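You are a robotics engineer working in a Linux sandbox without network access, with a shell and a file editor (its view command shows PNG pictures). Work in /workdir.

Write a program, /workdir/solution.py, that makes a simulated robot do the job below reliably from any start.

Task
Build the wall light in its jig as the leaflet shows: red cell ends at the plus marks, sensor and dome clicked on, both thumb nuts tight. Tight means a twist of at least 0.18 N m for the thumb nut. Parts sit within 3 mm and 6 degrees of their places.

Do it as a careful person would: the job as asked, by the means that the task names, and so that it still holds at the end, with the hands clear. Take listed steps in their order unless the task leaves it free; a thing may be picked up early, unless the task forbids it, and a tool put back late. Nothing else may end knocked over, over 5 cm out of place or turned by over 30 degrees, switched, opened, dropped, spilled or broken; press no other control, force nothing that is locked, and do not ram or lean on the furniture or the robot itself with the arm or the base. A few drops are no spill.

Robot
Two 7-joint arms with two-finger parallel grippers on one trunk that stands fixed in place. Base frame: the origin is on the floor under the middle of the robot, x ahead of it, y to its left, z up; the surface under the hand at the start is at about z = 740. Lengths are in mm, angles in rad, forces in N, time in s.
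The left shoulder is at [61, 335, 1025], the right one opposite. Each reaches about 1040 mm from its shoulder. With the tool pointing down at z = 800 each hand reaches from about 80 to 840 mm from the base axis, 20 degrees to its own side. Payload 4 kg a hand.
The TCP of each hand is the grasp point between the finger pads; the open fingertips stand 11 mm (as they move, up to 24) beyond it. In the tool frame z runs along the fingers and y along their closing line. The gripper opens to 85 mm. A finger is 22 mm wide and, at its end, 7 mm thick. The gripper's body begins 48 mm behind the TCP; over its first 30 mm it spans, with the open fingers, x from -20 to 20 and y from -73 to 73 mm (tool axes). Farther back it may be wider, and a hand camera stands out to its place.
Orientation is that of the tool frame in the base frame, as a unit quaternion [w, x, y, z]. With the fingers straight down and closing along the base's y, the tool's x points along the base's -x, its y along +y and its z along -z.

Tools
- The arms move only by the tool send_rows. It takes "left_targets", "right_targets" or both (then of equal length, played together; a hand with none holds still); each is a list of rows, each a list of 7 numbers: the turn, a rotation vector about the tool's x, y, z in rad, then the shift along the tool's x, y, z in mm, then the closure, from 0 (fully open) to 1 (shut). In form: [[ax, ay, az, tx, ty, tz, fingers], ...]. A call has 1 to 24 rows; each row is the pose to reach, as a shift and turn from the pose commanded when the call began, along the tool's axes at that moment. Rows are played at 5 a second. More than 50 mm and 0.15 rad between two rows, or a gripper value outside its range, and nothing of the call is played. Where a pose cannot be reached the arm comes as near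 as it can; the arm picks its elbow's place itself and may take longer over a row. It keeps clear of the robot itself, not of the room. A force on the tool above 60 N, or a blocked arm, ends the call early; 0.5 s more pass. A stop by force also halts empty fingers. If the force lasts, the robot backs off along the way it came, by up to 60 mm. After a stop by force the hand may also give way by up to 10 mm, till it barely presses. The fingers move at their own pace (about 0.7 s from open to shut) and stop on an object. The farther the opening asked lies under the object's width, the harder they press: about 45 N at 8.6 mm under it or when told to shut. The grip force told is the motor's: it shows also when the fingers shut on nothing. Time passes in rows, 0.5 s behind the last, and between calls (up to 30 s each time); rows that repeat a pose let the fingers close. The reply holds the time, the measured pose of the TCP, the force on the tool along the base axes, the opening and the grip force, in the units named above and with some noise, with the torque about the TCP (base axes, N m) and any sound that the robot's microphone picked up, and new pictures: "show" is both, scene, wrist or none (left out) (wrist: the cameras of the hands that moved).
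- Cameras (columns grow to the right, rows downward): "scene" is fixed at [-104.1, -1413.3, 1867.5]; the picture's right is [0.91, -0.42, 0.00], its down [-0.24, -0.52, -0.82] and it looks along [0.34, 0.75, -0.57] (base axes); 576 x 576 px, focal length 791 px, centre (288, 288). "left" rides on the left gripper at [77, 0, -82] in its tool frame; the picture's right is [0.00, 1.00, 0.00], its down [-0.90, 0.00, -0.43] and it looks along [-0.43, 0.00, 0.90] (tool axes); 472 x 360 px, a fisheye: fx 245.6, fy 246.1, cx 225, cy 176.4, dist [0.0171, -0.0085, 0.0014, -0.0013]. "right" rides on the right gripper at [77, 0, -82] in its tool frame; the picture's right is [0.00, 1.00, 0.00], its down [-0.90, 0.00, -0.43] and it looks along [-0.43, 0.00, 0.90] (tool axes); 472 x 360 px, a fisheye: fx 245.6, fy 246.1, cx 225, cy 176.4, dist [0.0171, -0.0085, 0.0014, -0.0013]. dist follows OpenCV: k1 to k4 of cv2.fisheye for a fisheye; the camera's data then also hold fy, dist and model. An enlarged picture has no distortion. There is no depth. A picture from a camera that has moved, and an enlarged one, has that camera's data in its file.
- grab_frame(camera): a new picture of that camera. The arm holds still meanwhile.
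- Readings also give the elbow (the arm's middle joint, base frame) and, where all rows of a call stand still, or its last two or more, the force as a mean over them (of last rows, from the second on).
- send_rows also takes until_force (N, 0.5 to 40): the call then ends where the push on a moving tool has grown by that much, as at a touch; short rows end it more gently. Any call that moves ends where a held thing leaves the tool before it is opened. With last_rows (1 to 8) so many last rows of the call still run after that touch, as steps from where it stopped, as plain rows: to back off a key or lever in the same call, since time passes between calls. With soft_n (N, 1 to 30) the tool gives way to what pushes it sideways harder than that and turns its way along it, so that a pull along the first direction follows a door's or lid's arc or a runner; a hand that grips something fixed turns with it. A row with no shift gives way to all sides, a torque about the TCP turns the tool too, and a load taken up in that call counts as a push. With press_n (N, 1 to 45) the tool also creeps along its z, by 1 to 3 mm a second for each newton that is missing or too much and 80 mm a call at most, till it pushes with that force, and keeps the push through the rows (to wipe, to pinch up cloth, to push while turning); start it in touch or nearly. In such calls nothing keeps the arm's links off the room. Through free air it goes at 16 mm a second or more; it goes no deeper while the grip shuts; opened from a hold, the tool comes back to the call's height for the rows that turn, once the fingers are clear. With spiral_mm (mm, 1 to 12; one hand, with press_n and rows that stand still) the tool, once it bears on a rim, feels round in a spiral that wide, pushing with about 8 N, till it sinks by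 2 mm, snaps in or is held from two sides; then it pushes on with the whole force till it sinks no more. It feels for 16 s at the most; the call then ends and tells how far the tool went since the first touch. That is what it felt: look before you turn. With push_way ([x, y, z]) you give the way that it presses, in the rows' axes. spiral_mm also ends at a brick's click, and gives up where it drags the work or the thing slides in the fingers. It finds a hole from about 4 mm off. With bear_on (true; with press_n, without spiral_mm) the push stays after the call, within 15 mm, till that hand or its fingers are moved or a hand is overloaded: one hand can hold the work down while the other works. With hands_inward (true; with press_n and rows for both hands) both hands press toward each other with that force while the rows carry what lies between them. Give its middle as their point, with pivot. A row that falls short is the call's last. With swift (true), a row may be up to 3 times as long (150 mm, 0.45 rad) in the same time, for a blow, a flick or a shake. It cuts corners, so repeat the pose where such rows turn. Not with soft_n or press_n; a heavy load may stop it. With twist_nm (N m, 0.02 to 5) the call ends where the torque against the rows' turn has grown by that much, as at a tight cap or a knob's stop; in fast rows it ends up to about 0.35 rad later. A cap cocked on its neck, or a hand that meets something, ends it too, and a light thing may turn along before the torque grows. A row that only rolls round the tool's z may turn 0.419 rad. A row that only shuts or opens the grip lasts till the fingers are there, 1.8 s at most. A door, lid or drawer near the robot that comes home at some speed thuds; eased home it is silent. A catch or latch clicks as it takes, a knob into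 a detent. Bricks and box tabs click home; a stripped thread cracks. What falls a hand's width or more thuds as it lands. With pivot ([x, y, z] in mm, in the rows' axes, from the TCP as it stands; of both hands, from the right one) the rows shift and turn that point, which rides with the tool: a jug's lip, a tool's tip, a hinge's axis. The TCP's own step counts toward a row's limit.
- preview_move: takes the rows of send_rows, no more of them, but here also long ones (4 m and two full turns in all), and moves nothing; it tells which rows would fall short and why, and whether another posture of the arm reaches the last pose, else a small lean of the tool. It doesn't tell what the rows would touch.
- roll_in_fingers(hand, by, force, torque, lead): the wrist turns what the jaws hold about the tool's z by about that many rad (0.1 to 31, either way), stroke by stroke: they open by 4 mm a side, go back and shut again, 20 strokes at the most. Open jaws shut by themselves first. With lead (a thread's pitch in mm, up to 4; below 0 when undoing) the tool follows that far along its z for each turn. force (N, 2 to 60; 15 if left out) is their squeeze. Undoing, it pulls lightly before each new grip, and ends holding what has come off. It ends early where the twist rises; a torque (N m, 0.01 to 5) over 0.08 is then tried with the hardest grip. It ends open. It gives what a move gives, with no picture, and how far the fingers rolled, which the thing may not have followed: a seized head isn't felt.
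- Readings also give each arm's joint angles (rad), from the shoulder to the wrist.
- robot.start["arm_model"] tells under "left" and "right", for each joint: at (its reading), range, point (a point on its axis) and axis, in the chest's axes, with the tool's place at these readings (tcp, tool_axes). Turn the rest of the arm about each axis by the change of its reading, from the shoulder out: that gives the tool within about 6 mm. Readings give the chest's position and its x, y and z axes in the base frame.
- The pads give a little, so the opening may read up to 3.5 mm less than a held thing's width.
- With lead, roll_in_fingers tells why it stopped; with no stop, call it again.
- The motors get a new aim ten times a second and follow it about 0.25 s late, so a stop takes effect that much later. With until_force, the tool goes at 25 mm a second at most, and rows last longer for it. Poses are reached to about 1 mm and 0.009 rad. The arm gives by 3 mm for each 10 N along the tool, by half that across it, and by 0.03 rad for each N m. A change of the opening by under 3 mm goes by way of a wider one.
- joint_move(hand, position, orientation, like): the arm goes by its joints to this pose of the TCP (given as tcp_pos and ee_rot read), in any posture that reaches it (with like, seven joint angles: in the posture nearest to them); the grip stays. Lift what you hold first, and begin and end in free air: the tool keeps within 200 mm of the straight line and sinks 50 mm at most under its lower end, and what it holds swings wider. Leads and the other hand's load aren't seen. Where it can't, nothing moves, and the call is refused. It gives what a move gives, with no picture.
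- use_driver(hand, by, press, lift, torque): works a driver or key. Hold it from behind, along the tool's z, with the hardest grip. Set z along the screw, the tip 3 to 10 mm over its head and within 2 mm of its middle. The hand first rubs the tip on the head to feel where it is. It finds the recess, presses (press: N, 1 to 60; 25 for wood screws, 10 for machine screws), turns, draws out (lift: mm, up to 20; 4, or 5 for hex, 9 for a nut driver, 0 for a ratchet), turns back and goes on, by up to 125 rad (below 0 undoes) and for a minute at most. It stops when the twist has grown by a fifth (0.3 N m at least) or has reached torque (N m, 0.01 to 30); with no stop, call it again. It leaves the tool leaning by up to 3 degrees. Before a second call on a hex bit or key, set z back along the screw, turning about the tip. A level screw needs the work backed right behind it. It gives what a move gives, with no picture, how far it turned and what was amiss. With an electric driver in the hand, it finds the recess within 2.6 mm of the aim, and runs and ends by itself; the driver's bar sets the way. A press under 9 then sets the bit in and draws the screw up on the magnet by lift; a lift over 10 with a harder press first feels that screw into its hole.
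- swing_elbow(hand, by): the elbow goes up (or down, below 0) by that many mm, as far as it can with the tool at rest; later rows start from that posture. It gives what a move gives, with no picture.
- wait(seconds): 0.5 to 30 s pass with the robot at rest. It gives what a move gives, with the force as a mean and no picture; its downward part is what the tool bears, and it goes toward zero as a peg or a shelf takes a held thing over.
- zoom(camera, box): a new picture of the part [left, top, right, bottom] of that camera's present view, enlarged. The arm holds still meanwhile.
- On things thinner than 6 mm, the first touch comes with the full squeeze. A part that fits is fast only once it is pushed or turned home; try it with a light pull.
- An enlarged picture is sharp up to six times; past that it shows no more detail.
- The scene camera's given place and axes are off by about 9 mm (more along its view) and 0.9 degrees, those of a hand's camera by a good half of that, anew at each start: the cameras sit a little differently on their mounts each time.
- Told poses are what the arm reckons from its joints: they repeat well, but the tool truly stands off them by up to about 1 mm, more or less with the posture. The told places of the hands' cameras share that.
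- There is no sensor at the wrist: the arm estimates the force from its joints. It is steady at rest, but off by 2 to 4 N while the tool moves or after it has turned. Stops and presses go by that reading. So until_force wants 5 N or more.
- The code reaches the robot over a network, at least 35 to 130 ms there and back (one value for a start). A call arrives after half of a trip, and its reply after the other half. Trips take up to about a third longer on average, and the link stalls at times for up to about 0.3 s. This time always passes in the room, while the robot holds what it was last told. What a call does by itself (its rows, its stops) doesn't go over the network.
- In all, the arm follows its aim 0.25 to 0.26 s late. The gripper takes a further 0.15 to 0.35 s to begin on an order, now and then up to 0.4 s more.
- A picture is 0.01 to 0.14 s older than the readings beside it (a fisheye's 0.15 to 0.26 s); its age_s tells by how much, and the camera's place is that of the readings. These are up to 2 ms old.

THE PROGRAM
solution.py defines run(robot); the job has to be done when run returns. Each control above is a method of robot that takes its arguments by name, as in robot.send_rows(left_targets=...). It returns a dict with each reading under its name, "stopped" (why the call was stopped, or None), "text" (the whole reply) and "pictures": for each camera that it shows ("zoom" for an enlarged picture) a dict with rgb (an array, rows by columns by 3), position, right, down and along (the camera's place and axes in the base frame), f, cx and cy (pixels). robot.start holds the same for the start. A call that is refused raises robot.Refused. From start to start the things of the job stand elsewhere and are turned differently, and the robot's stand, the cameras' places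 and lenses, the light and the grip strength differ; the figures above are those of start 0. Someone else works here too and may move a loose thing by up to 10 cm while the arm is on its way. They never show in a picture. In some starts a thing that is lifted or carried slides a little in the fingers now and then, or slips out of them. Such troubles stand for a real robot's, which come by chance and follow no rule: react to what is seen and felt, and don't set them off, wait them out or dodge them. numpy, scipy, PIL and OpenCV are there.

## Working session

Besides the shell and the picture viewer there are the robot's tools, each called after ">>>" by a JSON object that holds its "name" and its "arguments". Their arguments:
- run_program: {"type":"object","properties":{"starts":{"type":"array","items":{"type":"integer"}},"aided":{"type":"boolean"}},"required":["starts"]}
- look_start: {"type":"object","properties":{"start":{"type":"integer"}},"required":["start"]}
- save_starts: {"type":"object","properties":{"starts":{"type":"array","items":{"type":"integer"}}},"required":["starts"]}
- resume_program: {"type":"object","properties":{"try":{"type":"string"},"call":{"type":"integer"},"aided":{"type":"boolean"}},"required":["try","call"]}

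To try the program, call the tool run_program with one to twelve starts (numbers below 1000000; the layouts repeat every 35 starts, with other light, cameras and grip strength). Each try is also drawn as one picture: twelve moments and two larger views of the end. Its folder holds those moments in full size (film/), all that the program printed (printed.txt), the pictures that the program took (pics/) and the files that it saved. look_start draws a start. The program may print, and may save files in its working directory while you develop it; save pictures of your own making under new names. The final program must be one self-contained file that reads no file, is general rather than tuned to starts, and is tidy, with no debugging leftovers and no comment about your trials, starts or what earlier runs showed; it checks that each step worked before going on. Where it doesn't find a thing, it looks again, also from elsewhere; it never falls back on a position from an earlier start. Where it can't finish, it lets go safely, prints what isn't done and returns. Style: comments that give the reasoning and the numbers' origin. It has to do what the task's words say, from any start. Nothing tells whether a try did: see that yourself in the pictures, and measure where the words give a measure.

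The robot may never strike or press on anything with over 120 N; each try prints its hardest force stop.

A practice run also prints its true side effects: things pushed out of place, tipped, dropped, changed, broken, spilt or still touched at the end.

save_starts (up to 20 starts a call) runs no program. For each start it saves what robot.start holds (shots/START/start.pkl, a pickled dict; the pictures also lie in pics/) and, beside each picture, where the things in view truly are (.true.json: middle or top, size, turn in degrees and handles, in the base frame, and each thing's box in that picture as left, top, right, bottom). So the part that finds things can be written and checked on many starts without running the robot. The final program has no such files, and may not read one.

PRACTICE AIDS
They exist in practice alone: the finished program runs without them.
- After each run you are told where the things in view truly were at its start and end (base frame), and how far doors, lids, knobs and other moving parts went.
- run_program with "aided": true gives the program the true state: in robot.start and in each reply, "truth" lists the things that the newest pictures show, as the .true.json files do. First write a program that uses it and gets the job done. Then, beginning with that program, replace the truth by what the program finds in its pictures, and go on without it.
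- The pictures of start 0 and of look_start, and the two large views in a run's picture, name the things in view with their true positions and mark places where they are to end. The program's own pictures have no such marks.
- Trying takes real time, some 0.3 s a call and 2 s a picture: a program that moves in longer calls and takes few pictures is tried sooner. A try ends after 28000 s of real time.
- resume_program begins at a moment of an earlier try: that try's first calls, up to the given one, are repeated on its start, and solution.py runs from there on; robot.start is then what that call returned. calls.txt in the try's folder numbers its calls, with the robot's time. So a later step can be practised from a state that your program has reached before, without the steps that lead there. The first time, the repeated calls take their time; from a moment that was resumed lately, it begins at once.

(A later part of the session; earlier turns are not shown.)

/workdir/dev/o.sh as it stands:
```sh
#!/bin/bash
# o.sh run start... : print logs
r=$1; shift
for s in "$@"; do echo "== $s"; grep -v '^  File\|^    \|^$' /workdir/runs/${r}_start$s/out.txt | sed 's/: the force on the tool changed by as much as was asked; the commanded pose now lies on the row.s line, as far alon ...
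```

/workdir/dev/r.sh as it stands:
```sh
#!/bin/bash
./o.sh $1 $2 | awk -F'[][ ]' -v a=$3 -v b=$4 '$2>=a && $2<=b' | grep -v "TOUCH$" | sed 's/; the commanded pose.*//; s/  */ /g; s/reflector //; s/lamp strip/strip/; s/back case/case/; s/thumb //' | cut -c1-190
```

```bash
cd /workdir/dev; ./r.sh 050 101 84 168 | cut -c1-140 | grep -v "send_rows"; cat ../src/05_arm.py
```

```text
== 101
[86 149] reg v37 err=[ 0.6 -0. 0.2] 1 m=0.57
[86 149] carrier d=[-0.24 0.03 0. ] [0 0 1] m=0.55
[86 149] fit#31 v37 strip m=0.67 d=[0.82 0.31 0.01] [-1 3 4] z=770.8
[86 149] SEAT strip shows=True sits=True off=[1.06 0.28 0.01] [-1 3 3]
[86 149] STEP 6 sensor
[87 153] PICK sensor [870. 350. 749.] tilt=0 left cost=6.5 open=38 lean=[ -0. -23. 0.] yaw=21
[88 153] fit#32 v38 sensor m=0.72 d=[-1.77 0.34 0.05] [ 0 0 33] z=740.0
[89 156] lowered err=[ 0.2 -0.8 0. ] [ 3 0 -2] F=[ 0.4 0.6 -0.7]
[91 158] fit#33 v39 sensor m=0.60 d=[ 0.06 -0.04 0.39] [ -5 -2 -13] z=740.4
[91 158] gripped w=20.1 dheld=[ 0.04 -0.1 -0.32] [ -8 -1 -11] F=[ 0.8 0.8 -0.7]
[94 165] fit#34 v40 sensor m=0.59 d=[ 0.12 -0.07 0.14] [-1 1 0] z=795.5
[94 165] fit#35 v40 sensor m=0.71 d=[-3.06 0.08 -2.99] [ -3 178 2] z=792.4
[94 165] hold d=[-3.06 0.08 -2.99] [ -3 178 2]
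[94 165] reg v40 err=[0.5 0.3 0.2] 1 m=0.52
[94 165] carrier d=[ 0. 0.02 -0.01] [ 1 -3 -2] m=0.50
[96 168] lowered err=[ 0.3 -1.1 -2.2] [ 4 -3 3] F=[-1.3 -1.3 7.5]
[98 171] lowered err=[ 0.3 0.4 -1.8] [ 4 -4 4] F=[-1.4 -0.3 4. ]
[100 173] lowered err=[ 0.6 0.8 -1.6] [ 4 -3 3] F=[-1.8 0.6 6.8]
[102 176] lowered err=[ 0.4 -0.6 -1.8] [ 4 -3 3] F=[-2.2 -0.8 6.3]
[104 178] lowered err=[ 0.1 0.7 -1.8] [6 4 3] F=[-1.7 -1.1 6.6]
[106 180] lowered err=[-0.1 -0.4 -1.9] [6 4 3] F=[-0.5 0.1 5.6]
[108 183] lowered err=[-0.3 0.6 -1.8] [-5 -3 3] F=[-2.5 1.5 4.1]
[110 185] lowered err=[ 0.5 -0.8 -1.7] [-5 -3 3] F=[-1. 0.1 3.4]
[112 188] lowered err=[ 0.3 0.5 -1.8] [-1 -1 -2] F=[-1.5 1.1 6. ]
[114 190] lowered err=[ 0. 0.1 -1.5] [-4 1 -1] F=[-2.4 -0.1 4.5]
[116 192] fit#36 v41 sensor m=0.74 d=[-0.04 -0.02 -0.12] [0 0 3] z=792.8
[116 192] fit#37 v41 sensor m=0.74 d=[-0.03 -0. -0.22] [ 2 -1 3] z=792.7
[116 192] hold d=[-0.03 -0.03 -0. ] [0 0 3]
[116 192] INSERT sensor ok=False calls=22
[118 194] fit#38 v42 sensor m=0.72 d=[ 0.02 -0.03 -0.1 ] [ 0 0 -2] z=796.4
[118 194] fit#39 v42 sensor m=0.72 d=[ 0.02 0.04 -0.15] [ 4 0 -2] z=796.3
[118 194] hold d=[ 0.03 -0.03 0. ] [ 0 0 -2]
[118 194] reg v42 err=[ 0.9 2.5 -0. ] -0 m=0.39
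[118 194] carrier d=[-0.02 -0. 0. ] [ 0 0 -1] m=0.64
[120 198] lowered err=[ 0. 0.1 -1.1] [ 3 1 -3] F=[ 0.8 -0.1 7. ]
[122 200] lowered err=[ 0.2 -1. -1.7] [ 0 1 -4] F=[-2.3 -1.8 5.9]
[124 203] lowered err=[ 0. 0.5 -1.8] [-3 1 -4] F=[0.2 0.3 4.6]
[126 205] lowered err=[-0.4 -0.6 -0.8] [ 3 1 -3] F=[-1.7 -0.5 6. ]
[128 207] lowered err=[ 0.1 -0.2 -2. ] [-2 2 -4] F=[-1.6 -1.8 5.1]
[130 210] lowered err=[-1.1 1.8 1. ] [ 0 0 -2] F=[-1.5 -1.5 0. ]
[132 212] lowered err=[0.9 1.5 2. ] [ 0 -6 -1] F=[1.2 0.4 1.6]
[134 215] lowered err=[-0.1 1.2 -0.3] [ 1 2 -1] F=[ 0.1 -0.2 2.3]
[136 218] lowered err=[ 0. 0.3 -0.3] [5 1 1] F=[ 0.4 -0.4 2.2]
[138 221] lowered err=[-0.8 0.4 0.4] [ 2 4 -4] F=[-2.6 0.4 1.4]
[140 223] fit#40 v43 sensor m=0.73 d=[-0.03 -0.05 -0.07] [0 0 1] z=792.7
[140 223] fit#41 v43 sensor m=0.74 d=[-0.03 0.01 -0.13] [ 4 -1 1] z=792.7
[140 223] hold d=[-0.02 -0.05 -0. ] [0 0 1]
[140 223] INSERT sensor ok=False calls=22
[140 223] PRINT Trying again: the sensor does not go into its seat.
[140 223] PUTDOWN [470. -40. 740.]
[142 229] lowered err=[-0.2 0.8 -1.2] [-3 -3 -1] F=[ 0.4 0.9 -0.3]
[152 243] EXAMINE#0 v46 sensor [470. -37. 748.] -> [471.1 -37. 748.7] tilt=0 m=1.66 cpu=8
[152 243] STEP 6 sensor
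[152 243] STEP 6 sensor
[153 254] PICK sensor [471. -37. 749.] tilt=0 left cost=1.2 open=38 lean=[-0. -0. 0.] yaw=-29
[154 254] fit#42 v47 sensor m=0.75 d=[ 0.15 -0.1 -0.07] [0 0 1] z=739.9
[155 258] lowered err=[-0.3 -0.1 -0.4] [ 0 -2 -3] F=[-0.3 -0.5 1.2]
[157 259] fit#43 v48 sensor m=0.57 d=[-0.32 0.06 -0.1 ] [ 0 -2 -2] z=739.9
[157 259] gripped w=20.1 dheld=[-0.06 0.03 0.42] [-1 0 1] F=[-0.7 -0.7 0.4]
[159 263] fit#44 v49 sensor m=0.59 d=[-0.28 -0.01 -0.41] [ 0 -1 -4] z=795.2
[159 263] fit#45 v49 sensor m=0.61 d=[-0.07 -0.01 -0.45] [ 1 -38 -3] z=795.2
[159 263] hold d=[ 0.05 -0.02 0. ] [ 0 -1 -4]
[159 263] reg v49 err=[ 0.8 2.2 -0.1] 0 m=0.43
[159 263] carrier d=[-0.02 0.02 0. ] [0 0 0] m=0.53
[161 266] lowered err=[-0.1 -0.2 0.8] [ 1 -1 1] F=[-1.1 0.7 1.6]
[161 266] INSERT sensor ok=True calls=2
[164 269] reg v50 err=[0.7 2.5 0.1] -0 m=0.41
[164 269] carrier d=[-0.73 -0.01 0. ] [0 0 0] m=0.40
[164 269] fit#46 v50 sensor m=0.65 d=[ 0.22 -0.04 0.9 ] [ 2 -13 7] z=773.3
[164 269] SEAT sensor shows=True sits=True off=[ 0.23 -0.77 0.9 ] [ 2 -13 7]
[164 269] STEP 7 cup
[165 274] PICK cup [489. 76. 748.] tilt=0 left cost=0.7 open=45 lean=[-0. -0. 0.] yaw=0
[166 274] fit#47 v51 cup m=0.76 d=[-0.03 0.38 -0.35] [0 0 0] z=739.7
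[167 277] lowered err=[ 0.2 0.1 -0.6] [ 4 0 -4] F=[ 0.6 -0.2 -0.3]
# -------------------------------------------------------------------------------------------- arms

class Failed(Exception):
    """A move didn't work out, and is worth another try; the message says what was seen or felt."""


class Stuck(Exception):
    """The job can't go on."""


DOWN = pose(turn=(np.pi, 0, 0))  # fingers down, the camera toward +x
UPPER_ARM, FOREARM, HAND = 420.8, 314.4, 309.5  # between the joints of robot.start["arm_model"]
ELBOW_ROOM = 470  # to either side; the bench's side wall may be as near as 570
HUNTING = np.diag([0.5, 0.5, 0.6, 0.002, 0.002, 0.004]) ** 2  # how the tool strays about its aim


def hand_pose(position, yaw, lean=(0, 0, 0)):
    return pose(position, lean) @ flat(yaw=yaw) @ DOWN


def lean_and_yaw(hand):
    lean = swing(-UP, hand[:3, 2])
    return lean, yaw_of(pose(turn=-lean) @ hand)


def plumb(start, z, step=28):
    """Poses straight up or down to a height."""
    rise = z - start[2, 3]
    return [raised(start, height) for height in np.linspace(0, rise, int(np.ceil(abs(rise) / step)) + 1)[1:]]


class Link:
    """Calls the robot and listens to every reply: a part snaps as it clicks on, and pops as it comes off."""

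    def __init__(self, robot):
        self.robot, self.clicks = robot, 0

    def __call__(self, control, **arguments):
        try:
            reply = getattr(self.robot, control)(**arguments)
        except self.robot.Refused as refusal:
            raise Failed(f'{control} was refused: {refusal}') from refusal
        for sound in re.findall('snap|pop', str(reply.get('heard'))):
            self.clicks = max(self.clicks + (1 if sound == 'snap' else -1), 0)
        return reply


class Arm:
    """One arm with its gripper and camera. `pose` is the measured pose and `aim` the commanded one;
    `load` is the thing in its fingers and `held` that thing's pose in the tool frame."""

    def __init__(self, call, start, side):
        self.call, self.side = call, side
        self.sign = 1 if side == 'left' else -1
        self.shoulder = np.add(start['chest position'], start['arm_model'][side]['point'][1])
        self.note(start)
        self.aim, self.doubt, self.asked = self.pose, HUNTING.copy(), min(self.width, 85)
        self.load, self.held, self.shunned = None, None, []
        picture = start['pictures'].get(side) or call('grab_frame', camera=side)['pictures'][side]
        axes = Rotation.from_matrix(np.array([picture['right'], picture['down'], picture['along']]).T)
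        self.mount = inv(self.pose) @ pose(picture['position'], axes.as_matrix())
        self.first_view = self.view(picture)

    def note(self, reply):
        def read(name):
            return np.array(reply[f'{self.side}_{name}'], float)
        self.pose = pose(read('tcp_pos'), Rotation.from_quat(np.roll(read('ee_rot'), -1)).as_matrix())
        self.width, self.squeeze, self.force = float(read('width')), float(read('grip_force')), read('contact_force')
        self.joints, self.elbow = read('joint angles'), read('elbow')
        return reply

    def view(self, picture):
        return View(picture, self.pose, self.width, self.mount)

    def frame(self):
        return self.view(self.call('grab_frame', camera=self.side)['pictures'][self.side])

    def zoom(self, points, margin):
        """A close-up that holds the points with so many mm round them, as far as the camera sees them."""
        seen = apply(inv(self.pose @ self.mount), points)
        seen = seen[norm(seen, axis=1) < norm(seen, axis=1).min() + 45]  # of a long part, the near end will do
        size = np.array(self.first_view.rgb.shape[1::-1])
        uv = np.clip(self.first_view.pixels(seen), 0, size)
        half = np.ptp(uv, axis=0).max() / 2 + margin * self.first_view.focal[0] / norm(seen.mean(0))
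        half = int(np.clip(half, size[0] / 12, 140))  # past six times it shows no more
        middle = np.clip((uv.min(0) + uv.max(0)) / 2, half, size - half).astype(int)
        box = [*(middle - half).tolist(), *(middle + half).tolist()]
        return self.view(self.call('zoom', camera=self.side, box=box)['pictures']['zoom'])

    def bearing(self, hand):
        """The direction from the shoulder to the wrist. The last joint is at zero when the yaw equals it."""
        wrist = apply(hand, (0, 0, -HAND)) - self.shoulder
        return np.arctan2(wrist[1], wrist[0])

    def twist(self, hand):
        return wrap(lean_and_yaw(hand)[1] - self.bearing(hand))

    def strain(self, hand):
        """How awkward a pose is with the elbow up: 0 if easy, a few near the arm's limits, else infinite.
        Poses near one that has given trouble count as awkward too."""
        stretch, twist = self.stretch(hand[:3, 3], hand[:3, 2]), abs(self.twist(hand))
        if stretch == np.inf or twist > 2.95 or hand[2, 2] > -0.7:
            return np.inf
        across = -self.sign * hand[1, 3] - 0.5 * (hand[0, 3] - 350)  # toward the other arm at rest
        return (stretch + 2 * ramp(twist, 2.3, 2.95) + 2 * ramp(across, -100, 160) + 40 * ramp(across, 160, 220)
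                + 5 * sum(close(hand, other, 50, 0.25) for other in self.shunned))

    def stretch(self, places, pointing):
        """The part of the strain that is in shoulder, elbow and wrist, for a tool at these places."""
        wrist = places - HAND * pointing - self.shoulder
        span, elbow = norm(wrist, axis=-1), self.highest_elbow(wrist)
        forearm, forward = unit(wrist - elbow), (elbow[..., :2] * unit(wrist[..., :2])).sum(-1)
        bend = np.arccos(forearm @ pointing)
        onward = unit(forearm * (forearm * elbow).sum(-1, keepdims=True) - elbow) @ pointing  # bent the way the elbow is
        # A straight wrist or an upright upper arm is singular.
        possible = (span > 280) & (span < UPPER_ARM + FOREARM - 7) & (onward > 0.2) & (bend < 1.98) & (forward > 50)
        return np.where(possible, 3 * ramp(span, 700, 728) + 2 * ramp(bend, 1.8, 1.98) + 2 * ramp(onward, 0.43, 0.2)
                        + 4 * ramp(forward, 130, 50), np.inf)

    @staticmethod
    def highest_elbow(wrist):
        along, span = unit(wrist), norm(wrist, axis=-1, keepdims=True)
        out = np.minimum((UPPER_ARM ** 2 - FOREARM ** 2 + span ** 2) / (2 * span), UPPER_ARM)
        return out * along + np.sqrt(UPPER_ARM ** 2 - out ** 2) * unit(UP - along[..., 2:] * along)

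    def rows(self, poses):
        steps = [inv(self.aim) @ at for at in poses]
        return [[*turn_of(step).tolist(), *step[:3, 3].tolist(), float(1 - self.asked / 85)] for step in steps]

    def follow(self, reply, goal, unsure=0.0):
        """Rows count from the commanded pose, which no reading tells. It is kept by dead reckoning and drawn
        toward the readings by a Kalman filter; `unsure` is how far, in mm, the call may have shifted it."""
        self.note(reply)
        back = inv(goal) @ self.aim
        carry = np.kron(np.eye(2), back[:3, :3])
        carry[:3, 3:] = np.cross(back[:3, 3], back[:3, :3], axis=0)
        off = inv(goal) @ self.pose
        off = np.r_[off[:3, 3], turn_of(off)]
        surprise = np.where(off ** 2 > 16 * np.diag(HUNTING), 4 * abs(off), 0)
        doubt = carry @ self.doubt @ carry.T + np.diag(surprise + np.repeat([0.05 + unsure, 0.0002], 3)) ** 2
        gain = doubt @ inv(doubt + HUNTING * (9 if unsure else 1))
        self.aim, self.doubt = goal @ nudge(gain @ off), doubt - gain @ doubt
        return reply

    def play(self, poses, **how):
        for k in range(0, len(poses), 24):
            part = poses[k:k + 24]
            reply = self.note(self.call('send_rows', **{f'{self.side}_targets': self.rows(part)}, **how))
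            if "row's line" in reply['text']:  # a touch leaves the commanded pose on the line, as far as the tool got
                self.follow(reply, raised(part[-1], self.pose[2, 3] - part[-1][2, 3]))
            elif reply['stopped']:
                self.follow(reply, self.pose, 3.0)
            else:
                self.follow(reply, part[-1], 3.0 * ('short by' in reply['text']))
            if reply['stopped'] or self.load and self.empty:
                break
        return reply

    @property
    def empty(self):
        return self.width < self.asked + 3 or self.squeeze < 3

    def turning_to(self, goal):
        """The angle from the aim to a goal, the way round that the last joint's range allows, and a function
        that gives the pose at a position with a share of that turn done."""
        (lean, yaw), (new_lean, new_yaw) = lean_and_yaw(self.aim), lean_and_yaw(goal)
        change = wrap(new_yaw - yaw)
        if not close(self.aim, goal, 100, 0.2):
            wound = self.bearing(self.aim) - self.sign * self.joints[6]
            change = self.bearing(goal) + self.twist(goal) - wound - wrap(yaw - wound)
        return (abs(change) + norm(new_lean - lean),
                lambda position, share: hand_pose(position, yaw + share * change, lean + share * (new_lean - lean)))

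    def line(self, start, goal, step, turn):
        """Poses from a start, which is turned like the aim, to a goal, at most so far apart."""
        shift, (angle, turned) = goal[:3, 3] - start[:3, 3], self.turning_to(goal)
        count = int(max(norm(shift) / step, angle / turn)) + 1
        return [turned(start[:3, 3] + u * shift, u) for u in np.arange(1, count + 1) / count]

    def move(self, goal):
        self.play(self.line(self.aim, goal, 25, 0.1))

    def go(self, poses, **how):
        """Follow a long way through free air, and see that the hand arrives."""
        goal, poses, stopped = poses[-1], poses + poses[-1:], None
        while poses and not stopped:
            # The elbow follows half of the hand's way, and swings by up to 125 mm for each radian that the hand turns.
            swung = 125 * self.sign * (self.twist(self.aim) - np.array([self.twist(at) for at in poses]))
            out = swung + self.sign * (self.elbow[1] + (np.array(poses)[:, 1, 3] - self.aim[1, 3]) / 2)
            count = 1 + np.argmax(np.r_[(swung > 60) & (out > ELBOW_ROOM), True])
            stopped, poses = self.play(poses[:count], **how)['stopped'], poses[count:]
            if self.load and self.empty:
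                raise Failed(f'the {self.load.kind.name} left the fingers on the way')
            if not stopped:
                self.lift_elbow()
        if not stopped and not close(self.pose, goal, 6, 0.05) and close(self.pose, goal, 60, 1):
            self.move(goal)
        if not close(self.pose, goal, 12, 0.1):
            self.shunned.append(goal)
            raise Failed(f"the {self.side} arm did not arrive: {stopped or 'it fell short'}")

    def lift_elbow(self, slack=160):
        """Turning the hand swings the elbow aside, toward the wall or the other arm: bring it back up."""
        top = self.shoulder + self.highest_elbow(apply(self.pose, (0, 0, -HAND)) - self.shoulder)
        if norm(top - self.elbow) > slack or abs(self.elbow[1]) > max(abs(top[1]) + 50, ELBOW_ROOM - 50):
            with contextlib.suppress(Failed):
                self.note(self.call('swing_elbow', hand=self.side, by=float(top[2] - self.elbow[2] - 3)))

    @property
    def tangled(self):
        """Shoulder and wrist can be bent either way for the same pose; bent backward, their other joints run out."""
        return min(self.joints[[1, 5]]) < 0 or max(abs(self.joints[[0, 2, 4]])) > 2.9

    def untangle(self, goal):
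        self.note(self.call('joint_move', hand=self.side, position=goal[:3, 3].tolist(),
                            orientation=np.roll(Rotation.from_matrix(goal[:3, :3]).as_quat(), 1).tolist(),
                            like=[-0.8, 0.4, -0.6, 2, 0.3, 0.8, 0.3]))
        self.aim, self.doubt = self.pose, 9 * HUNTING

    def lower(self, goal, force, past=0.0):
        """Go down to a pose, and so far past it, slowly at the end, till something resists. Gives the gap left."""
        start = self.aim[2, 3] - goal[2, 3]
        heights = np.r_[np.arange(start - 2, 6, -4.8), np.arange(min(start, 5), -past, -2.5), -past, -past]
        if not self.play([raised(goal, height) for height in heights], until_force=force)['stopped']:
            self.aim[2, 3] = goal[2, 3] - past  # in touch the arm gives, so the reading says nothing of the aim
        return self.pose[2, 3] - goal[2, 3]

    def set_opening(self, width):
        self.asked = float(np.clip(width, 0, 85))
        self.play([self.aim])

    def let_go(self):
        """Open just enough to clear the part, since its neighbours are near, and back off."""
        self.load = None
        self.set_opening(self.width + 5)
        rise = plumb(self.aim, self.pose[2, 3] + 45, 16)
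        self.play(rise + rise[-1:])

    def roll(self, by, **how):
        """Turn the nut between the fingers; gives why it stopped, if it did."""
        reply = self.note(self.call('roll_in_fingers', hand=self.side, by=by, **how))
        self.aim, self.doubt, self.asked = self.pose, 9 * HUNTING, min(self.width, 85)
        return reply['stopped'] or ''
```

```bash
cd /workdir/dev; ./r.sh 050 107 239 256 | cut -c1-140; grep -h -B3 -E "INSERT (dome|sensor) ok=True" ../runs/050_start*/out.txt | grep -E "lowered|INSERT|stopped" | sed 's/the force on the tool.*//; s/  */ /g' | cut -c1-100 | paste -sd' ' | sed -E 's/(INSERT [a-z]+ ok=True calls=[0-9]+)/\1\n/g' | sed -E 's/\[[0-9]+ [0-9]+\]//g; s/> send_rows//g' | cut -c1-200;  ./r.sh 050 100 253 262 | cut -c1-140
```

```text
[239 407] fit#84 v83 dome m=0.52 d=[-0.44 0.07 -0.16] [-1 0 0] z=739.8
[239 407] gripped w=26.1 dheld=[-0.27 0.06 1.12] [-1 -6 3] F=[0.3 0.1 0.5]
[241 412] fit#85 v84 dome m=0.56 d=[-0.12 0.04 -0.18] [0 0 0] z=817.5
[241 412] fit#86 v84 dome m=0.57 d=[-0.06 -0.01 -0.22] [-13 -15 0] z=817.5
[241 412] hold d=[0.02 0.03 0. ] [0 0 0]
[241 412] reg v84 err=[-0.3 1.3 0. ] -0 m=0.62
[241 412] carrier d=[-0.03 -0. -0.15] [-2 2 0] m=0.61
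[243 416] lowered err=[0.1 0.7 0.9] [ 0 -2 0] F=[1.8 2.5 2. ]
[245 419] lowered err=[0.3 1.1 0.9] [ 0 -2 0] F=[-1. -1.9 0.2]
[247 421] lowered err=[0.4 0.8 0.9] [ 0 -2 0] F=[1.6 0.5 3.2]
[249 424] lowered err=[0.5 0.5 1. ] [ 0 -2 0] F=[-1.4 -1.5 0.9]
[251 426] lowered err=[0.4 1. 1. ] [ 0 -2 0] F=[ 0.2 -1.6 2. ]
[253 429] lowered err=[-0.1 0.9 0.6] [1 6 0] F=[-1.1 -0.6 -0.7]
[253 429] INSERT dome ok=True calls=12
[256 433] reg v85 err=[-0.2 2.6 0.7] 1 m=0.56
[256 433] carrier d=[0.07 0. 0. ] [0 0 0] m=0.62
[256 433] fit#87 v85 dome m=0.69 d=[ 0.34 -0.04 0.13] [ 0 -6 0] z=794.9
[256 433] SEAT dome shows=True sits=True off=[ 0.27 -0.05 0.13] [ 0 -6 0]
[256 433] STEP 17 nut
 lowered err=[ 0. 0.2 -1.1] [ 2 -6 -2] F=[-0.6 1.1 6.6]  INSERT sensor ok=True calls=2
  lowered err=[ 0.6 -0.1 -0.8] [0 0 2] F=[-2.5 -0.4 7. ]  INSERT dome ok=True calls=2
   {'until_force': 9} heard: snap / stopped in row 10 (left hand):   lowered err=[-0.1 -0.2 0.8] [ 1 -1 1] F=[-1.1 0.7 1.6]  INSERT sensor ok=True calls=2
   {'until_force': 9} heard: snap / stopped in row 10 (right hand):   lowered err=[0.1 0.1 0.7] [ 0 -6 -1] F=[-0.7 0.1 1.3]  INSERT dome ok=True calls=2
   {'until_force': 9} heard: snap / stopped in row 10 (left hand):   lowered err=[-0.2 0.3 0.5] [0 2 4] F=[0.8 0.8 0.2]  INSERT sensor ok=True calls=2
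   {'until_force': 9} heard: snap / stopped in row 10 (right hand):   lowered err=[ 0.1 0.1 -0.4] [1 0 0] F=[-1.6 -1.2 2.2]  INSERT dome ok=True calls=2
   {'until_force': 9} heard: snap / stopped in row 10 (left hand):   lowered err=[-0.1 0.1 0.6] [-2 -2 -1] F=[-1.6 -1.3 0.5]  INSERT sensor ok=True calls=2
  lowered err=[0.7 0.1 0.3] [ 2 -7 -3] F=[1.1 0. 7. ]  INSERT dome ok=True calls=2
   {'until_force': 9} heard: snap / stopped in row 10 (left hand):   lowered err=[-0.1 0.5 0.7] [-2 3 -2] F=[0. 0. 1.4]  INSERT sensor ok=True calls=2
  lowered err=[ 0.6 -0.2 -1.1] [-2 -3 0] F=[-2.7 -2.3 7. ]  INSERT dome ok=True calls=2
   {'until_force': 9} heard: snap / stopped in row 10 (left hand):   lowered err=[ 0.3 -0.2 0.5] [-3 -4 4] F=[ 0.8 0.6 -0.1]  INSERT sensor ok=True calls=2
   {'until_force': 9} heard: snap / stopped in row 10 (right hand):   lowered err=[-0.3 0.2 -0.9] [ 1 -4 0] F=[-1.1 0.5 0.4]  INSERT dome ok=True calls=2
   {'until_force': 9} heard: snap / stopped in row 10 (left hand):   lowered err=[-0.3 -0. 0.9] [-1 1 -4] F=[0.5 0.1 0.5]  INSERT sensor ok=True calls=2
  lowered err=[-0.2 0.2 -1. ] [-1 0 -2] F=[-0.6 0.4 6.4]  INSERT dome ok=True calls=2
   {'until_force': 9} heard: snap / stopped in row 10 (left hand):   lowered err=[-0. 0.1 0.3] [-4 4 4] F=[-1.1 0. 2.2]  INSERT sensor ok=True calls=2
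  lowered err=[0.4 1. 1. ] [ 0 -2 0] F=[ 0.2 -1.6 2. ]   {'until_force': 9} heard: snap / stopped in row 6 (right hand):   lowered err=[-0.1 0.9 0.6] [1 6 0] F=[-1.1 -0.6 -0.7]  INSERT dome ok=True ca
   {'until_force': 9} heard: snap / stopped in row 10 (left hand):   lowered err=[-0.3 -0.3 0.3] [0 3 1] F=[-1.7 0.7 2.8]  INSERT sensor ok=True calls=2
   {'until_force': 9} heard: snap / stopped in row 10 (left hand):   lowered err=[-0.8 -0.1 -0.1] [ 4 -4 0] F=[-2.2 0.7 2.3]  INSERT dome ok=True calls=2
   {'until_force': 9} heard: snap / stopped in row 10 (left hand):   lowered err=[-0.1 0.4 0.4] [0 1 1] F=[0.9 0.8 1.2]  INSERT sensor ok=True calls=2
   {'until_force': 9} heard: snap / stopped in row 10 (right hand):   lowered err=[ 0.3 0.2 -0.9] [ 0 -2 0] F=[ 0.2 -0.1 1.7]  INSERT dome ok=True calls=2
   {'until_force': 9} heard: snap / stopped in row 10 (left hand):   lowered err=[-0.2 -0. 0.7] [-2 -4 -4] F=[-0.2 -0.8 1.3]  INSERT sensor ok=True calls=2
   {'until_force': 9} heard: snap / stopped in row 10 (right hand):   lowered err=[-1.2 -0. -0.6] [3 2 0] F=[-0.7 0. 2.6]  INSERT dome ok=True calls=2
   {'until_force': 9} heard: snap / stopped in row 10 (left hand):   lowered err=[ 0.2 -0. 0.8] [ 1 -1 5] F=[-0.7 0.1 1.9]  INSERT sensor ok=True calls=2
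   {'until_force': 9} heard: snap / stopped in row 10 (right hand):   lowered err=[ 0. -0.1 -0.8] [-3 4 2] F=[0.1 0.9 3.5]  INSERT dome ok=True calls=2

[254 415] lowered err=[-0.2 0.4 0.7] [ 0 -3 0] F=[ 0.5 -1.1 0.6]
[256 418] lowered err=[-0.1 0.4 0.6] [ 0 -3 0] F=[0. 0.8 2. ]
[258 420] lowered err=[0. 0.8 0.5] [ 0 -3 0] F=[ 0.7 -1.8 1.2]
[260 422] lowered err=[0. 1.3 2.6] [ 0 -1 0] F=[ 0.1 -0.9 1.4]
[262 425] lowered err=[0.4 0.3 0.7] [ 0 -3 0] F=[ 0.5 -0.3 0.7]
```

```bash
cd /workdir/dev; ./r.sh 050 104 50 162 | cut -c1-120 | grep -v "send_rows"
```

```text
== 104
[50 96] PICK cell [558. 314. 753.] tilt=0 left cost=2.0 open=36 lean=[-0. -0. 0.] yaw=-0
[51 96] fit#13 v22 cell m=0.72 d=[-0.03 0.16 0.61] [0 8 2] z=744.6
[52 100] lowered err=[-0.5 0.2 0.7] [-4 -4 -3] F=[ 1.4 -1.1 0.6]
[54 101] fit#14 v23 cell m=0.71 d=[ 0.23 -0.34 -0.32] [ 0 -2 2] z=744.3
[54 101] gripped w=17.9 dheld=[-0.04 -0.26 -0.71] [4 4 5] F=[ 1. -1.3 0. ]
[56 107] fit#15 v24 cell m=0.74 d=[-0.42 0.14 -0.58] [ 0 0 -3] z=783.9
[56 107] fit#16 v24 cell m=0.74 d=[-0.51 0.17 -0.69] [ 0 1 -4] z=783.8
[56 107] hold d=[0.03 0.09 0. ] [ 0 0 -3]
[56 107] reg v24 err=[0.2 0.1 1.3] 3 m=0.47
[56 107] carrier d=[ 0.15 -0.05 0. ] [0 0 0] m=0.45
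[58 111] lowered err=[-0.3 -1.1 0.9] [ 2 -3 -6] F=[-2.4 -1.7 3. ]
[58 111] INSERT cell ok=True calls=2
[61 114] reg v25 err=[-0.2 0.1 1. ] 1 m=0.55
[61 114] carrier d=[ 0.01 -0.01 0. ] [ 0 0 -1] m=0.62
[61 114] fit#17 v25 cell m=0.70 d=[-0.33 -0.53 0.09] [ 0 -1 1] z=749.9
[61 114] SEAT cell shows=True sits=True off=[-0.33 -0.52 0.09] [ 0 -1 1]
[61 114] STEP 3 cell
[62 118] PICK cell [601. 371. 753.] tilt=0 left cost=2.4 open=36 lean=[ 0. -0. 0.] yaw=19
[63 118] fit#18 v26 cell m=0.65 d=[0.93 0.67 0.91] [ 0 -93 15] z=744.9
[64 121] lowered err=[-0.2 0.1 -0.1] [-4 -3 0] F=[-0.9 -0.8 1.1]
[66 123] fit#19 v27 cell m=0.61 d=[-0.57 0.41 0.16] [ 0 -2 -9] z=745.0
[66 123] gripped w=17.9 dheld=[-0.58 0.29 -0.06] [-4 -3 -8] F=[-1.6 -0.5 0.6]
[68 128] fit#20 v28 cell m=0.57 d=[-0.04 0.04 0.02] [ 0 -1 2] z=784.0
[68 128] fit#21 v28 cell m=0.65 d=[ 0.68 0.02 -0.74] [ 0 -24 2] z=783.2
[68 128] hold d=[-0.02 0.04 0. ] [ 0 -1 2]
[68 128] reg v28 err=[0.9 0.9 0.3] 2 m=0.51
[68 128] carrier d=[ 0.16 -0.02 0. ] [0 0 0] m=0.42
[70 132] lowered err=[-0.5 -0. 1.9] [-2 2 0] F=[ 1.3 -4.6 0.9]
[72 134] lowered err=[ 0.3 -0.1 2.2] [4 2 1] F=[ 1.1 -0.9 2.4]
[74 137] lowered err=[0.5 0.5 1.9] [4 2 1] F=[-1.1 3. 0.3]
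[76 139] lowered err=[ 0.4 -0.5 1.7] [ 6 -1 0] F=[-1.5 0.5 5.9]
[76 139] INSERT cell ok=True calls=8
[79 142] reg v29 err=[ 0.6 -0.2 0.5] 2 m=0.55
[79 142] carrier d=[-0.02 -0.01 0. ] [ 0 0 -1] m=0.53
[79 142] fit#22 v29 cell m=0.71 d=[-0.65 0.3 0.03] [ 0 -3 2] z=749.8
[79 142] SEAT cell shows=True sits=True off=[-0.63 0.32 0.03] [ 0 -3 3]
[79 142] STEP 4 cell
[81 149] elbow [ 391.1 476.9 1239.9] -> [ 357. 358.9 1322.1]
[82 151] PICK cell [604. 222. 749.] tilt=0 left cost=9.2 open=28 lean=[ 8. -0. 0.] yaw=-10
[83 151] fit#23 v30 cell m=0.76 d=[-0.63 0.26 1.66] [0 9 4] z=741.7
[84 154] lowered err=[-0.2 0.3 -0.4] [6 3 4] F=[0.4 1.7 1.1]
[86 156] fit#24 v31 cell m=0.71 d=[-0.38 0.27 -0.62] [0 0 1] z=741.0
[86 156] gripped w=17.9 dheld=[-1.37 0.32 0.55] [ 5 6 -3] F=[-0.1 1.9 1.3]
[88 161] fit#25 v32 cell m=0.62 d=[ 0.5 0.09 -0.65] [ 0 -1 4] z=783.3
[88 161] fit#26 v32 cell m=0.66 d=[ 0.93 0.14 -1.11] [ 0 -11 2] z=782.8
[88 161] hold d=[-0.02 0.07 0. ] [ 0 -1 4]
[88 161] reg v32 err=[ 0.2 -0.3 0.8] 2 m=0.50
[88 161] carrier d=[0.2 0.05 0. ] [0 0 0] m=0.46
[90 165] lowered err=[0.2 1.6 1.8] [9 0 3] F=[-0.4 -0.8 0.7]
[92 167] lowered err=[0.6 1.7 2.1] [6 1 6] F=[0.5 2. 0.4]
[94 169] lowered err=[0.5 2.6 2. ] [ 4 -1 7] F=[-0.2 1.4 -0.7]
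[96 172] lowered err=[0.3 0.7 1.8] [ 7 -1 6] F=[-2.2 3.3 0.2]
[98 174] lowered err=[1.3 2.3 2.1] [ 7 -4 9] F=[ 0.9 1.7 -0.1]
[100 176] lowered err=[-0.3 1.4 2.4] [-4 2 7] F=[-2.6 3.1 2.9]
[102 178] lowered err=[-0.1 2.3 3.4] [ 1 2 10] F=[-0.2 1.4 0.1]
[104 181] lowered err=[0.8 1. 2.1] [ 7 -1 12] F=[-0.5 1.3 0.1]
[106 183] lowered err=[0.2 1.7 1.9] [ 1 -2 15] F=[-3.9 4.2 3.8]
[108 185] lowered err=[0.4 1.8 2.7] [-3 2 1] F=[-1.3 1.5 0.2]
[110 187] fit#27 v33 cell m=0.58 d=[ 0.44 0.03 -0.55] [0 0 0] z=784.7
[110 187] fit#28 v33 cell m=0.59 d=[ 0.94 0.09 -1.09] [ 0 -11 -1] z=784.1
[110 187] hold d=[-0. 0.01 -0. ] [0 0 0]
[110 187] INSERT cell ok=False calls=22
[112 189] fit#29 v34 cell m=0.62 d=[ 0.53 -0.01 -0.66] [0 0 1] z=783.1
[112 189] fit#30 v34 cell m=0.65 d=[ 0.91 0.03 -1.08] [ 0 -10 -1] z=782.6
[112 189] hold d=[ 0. -0.03 0. ] [0 0 1]
[112 189] reg v34 err=[ 0.2 -0.5 1.2] 1 m=0.49
[112 189] carrier d=[-0.07 0.04 0. ] [0 0 1] m=0.46
[114 192] lowered err=[ 1.3 -1. 16.3] [-3 -2 3] F=[1.1 0.7 1. ]
[116 194] lowered err=[ 1.7 -0.9 15.7] [-3 -2 3] F=[ 0.7 0.2 -0.2]
[118 196] lowered err=[ 1.4 0.2 15.2] [-3 1 3] F=[-0.7 2.1 -1.7]
[120 199] lowered err=[0.5 0.3 2.7] [2 1 6] F=[-0.3 3. -0.7]
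[122 201] lowered err=[1. 3.1 2.6] [ 8 1 10] F=[-0.6 1. 2. ]
[124 204] lowered err=[-1. 1.1 2.8] [ 5 4 12] F=[-0.8 -0.8 0.1]
[126 206] lowered err=[-0.8 3.2 2.8] [ 0 2 16] F=[-1.5 1.7 1. ]
[128 208] lowered err=[0.3 1.2 2.6] [8 1 4] F=[1.2 0.8 1.6]
[130 210] lowered err=[-0.4 2.5 4.1] [ 2 4 13] F=[-1.2 1.1 0.2]
[132 212] lowered err=[-0.4 2.5 4.8] [3 4 4] F=[-0.7 0.6 -0.8]
[134 214] fit#31 v35 cell m=0.47 d=[ 0.05 -0.06 0.36] [ 0 -1 -3] z=786.2
[134 214] fit#32 v35 cell m=0.60 d=[ 2.66 0.1 -2.22] [ 0 -65 -4] z=783.6
[134 214] hold d=[ 2.66 0.1 -2.22] [ 0 -65 -4]
[134 214] INSERT cell ok=False calls=22
[134 214] PRINT Trying again: the cell does not go into its seat.
[134 214] PUTDOWN [420. 20. 740.]
[136 221] lowered err=[ 0.5 -0.4 -0.2] [1 8 5] F=[-0.5 0.2 -2.3]
[146 235] EXAMINE#0 v38 cell [416. 23. 749.] -> [416.4 22.4 749.1] tilt=0 m=1.23 cpu=3
[146 235] STEP 4 cell
[148 241] reg v39 err=[-0.2 -1. 0.9] -1 m=0.44
[148 241] carrier d=[ 0.19 -0.04 0. ] [0 0 1] m=0.54
[148 241] fit#33 v39 driver board m=0.50 d=[-0.2 -0.38 -0.78] [-1 -1 7] z=749.0
[148 241] SEAT driver board shows=True sits=True off=[-0.39 -0.34 -0.78] [-1 -1 5]
[150 243] reg v40 err=[-0.4 -0.9 1.3] -0 m=0.42
[150 243] carrier d=[-0.04 -0.01 0. ] [0 0 0] m=0.54
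[150 243] fit#34 v40 cell m=0.74 d=[-0.67 -0.39 -0.18] [ 0 -8 1] z=749.6
[150 243] SEAT cell shows=True sits=True off=[-0.64 -0.38 -0.18] [ 0 -8 1]
[152 245] reg v41 err=[ 0.1 -0.6 1.5] -0 m=0.52
[152 245] carrier d=[-0.05 0.02 0. ] [0 0 0] m=0.57
[152 245] fit#35 v41 cell m=0.70 d=[ 0.37 0.5 -0.03] [ 0 -5 -1] z=749.8
[152 245] SEAT cell shows=True sits=True off=[ 0.42 0.48 -0.03] [ 0 -5 0]
[152 245] STEP 4 cell
[153 248] PICK cell [416. 22. 749.] tilt=0 left cost=1.9 open=36 lean=[ 0. -0. 0.] yaw=60
[154 248] fit#36 v42 cell m=0.75 d=[-0.58 0.15 0.76] [ 0 -4 2] z=740.8
[155 252] lowered err=[-0.4 0.4 0.2] [-4 -2 2] F=[-0.1 1. -0.1]
[157 253] fit#37 v43 cell m=0.71 d=[-0.44 0.36 -0.18] [0 1 5] z=740.6
[157 253] gripped w=18.5 dheld=[-0.43 0.29 -0.15] [-3 4 3] F=[-0.4 0.6 -0.1]
[159 257] fit#38 v44 cell m=0.65 d=[ 0.11 0.02 -0.15] [0 1 0] z=783.6
[159 257] fit#39 v44 cell m=0.65 d=[ 0.06 0.02 -0.11] [0 2 0] z=783.7
[159 257] hold d=[-0.01 0.03 -0. ] [0 1 0]
[159 257] reg v44 err=[-0.3 0.5 1.2] -2 m=0.47
[159 257] carrier d=[-0.03 0.03 0. ] [0 0 0] m=0.44
[161 261] lowered err=[-0. 0.6 1. ] [ 0 1 -2] F=[0.1 2.8 0.8]
[161 261] INSERT cell ok=True calls=2
```

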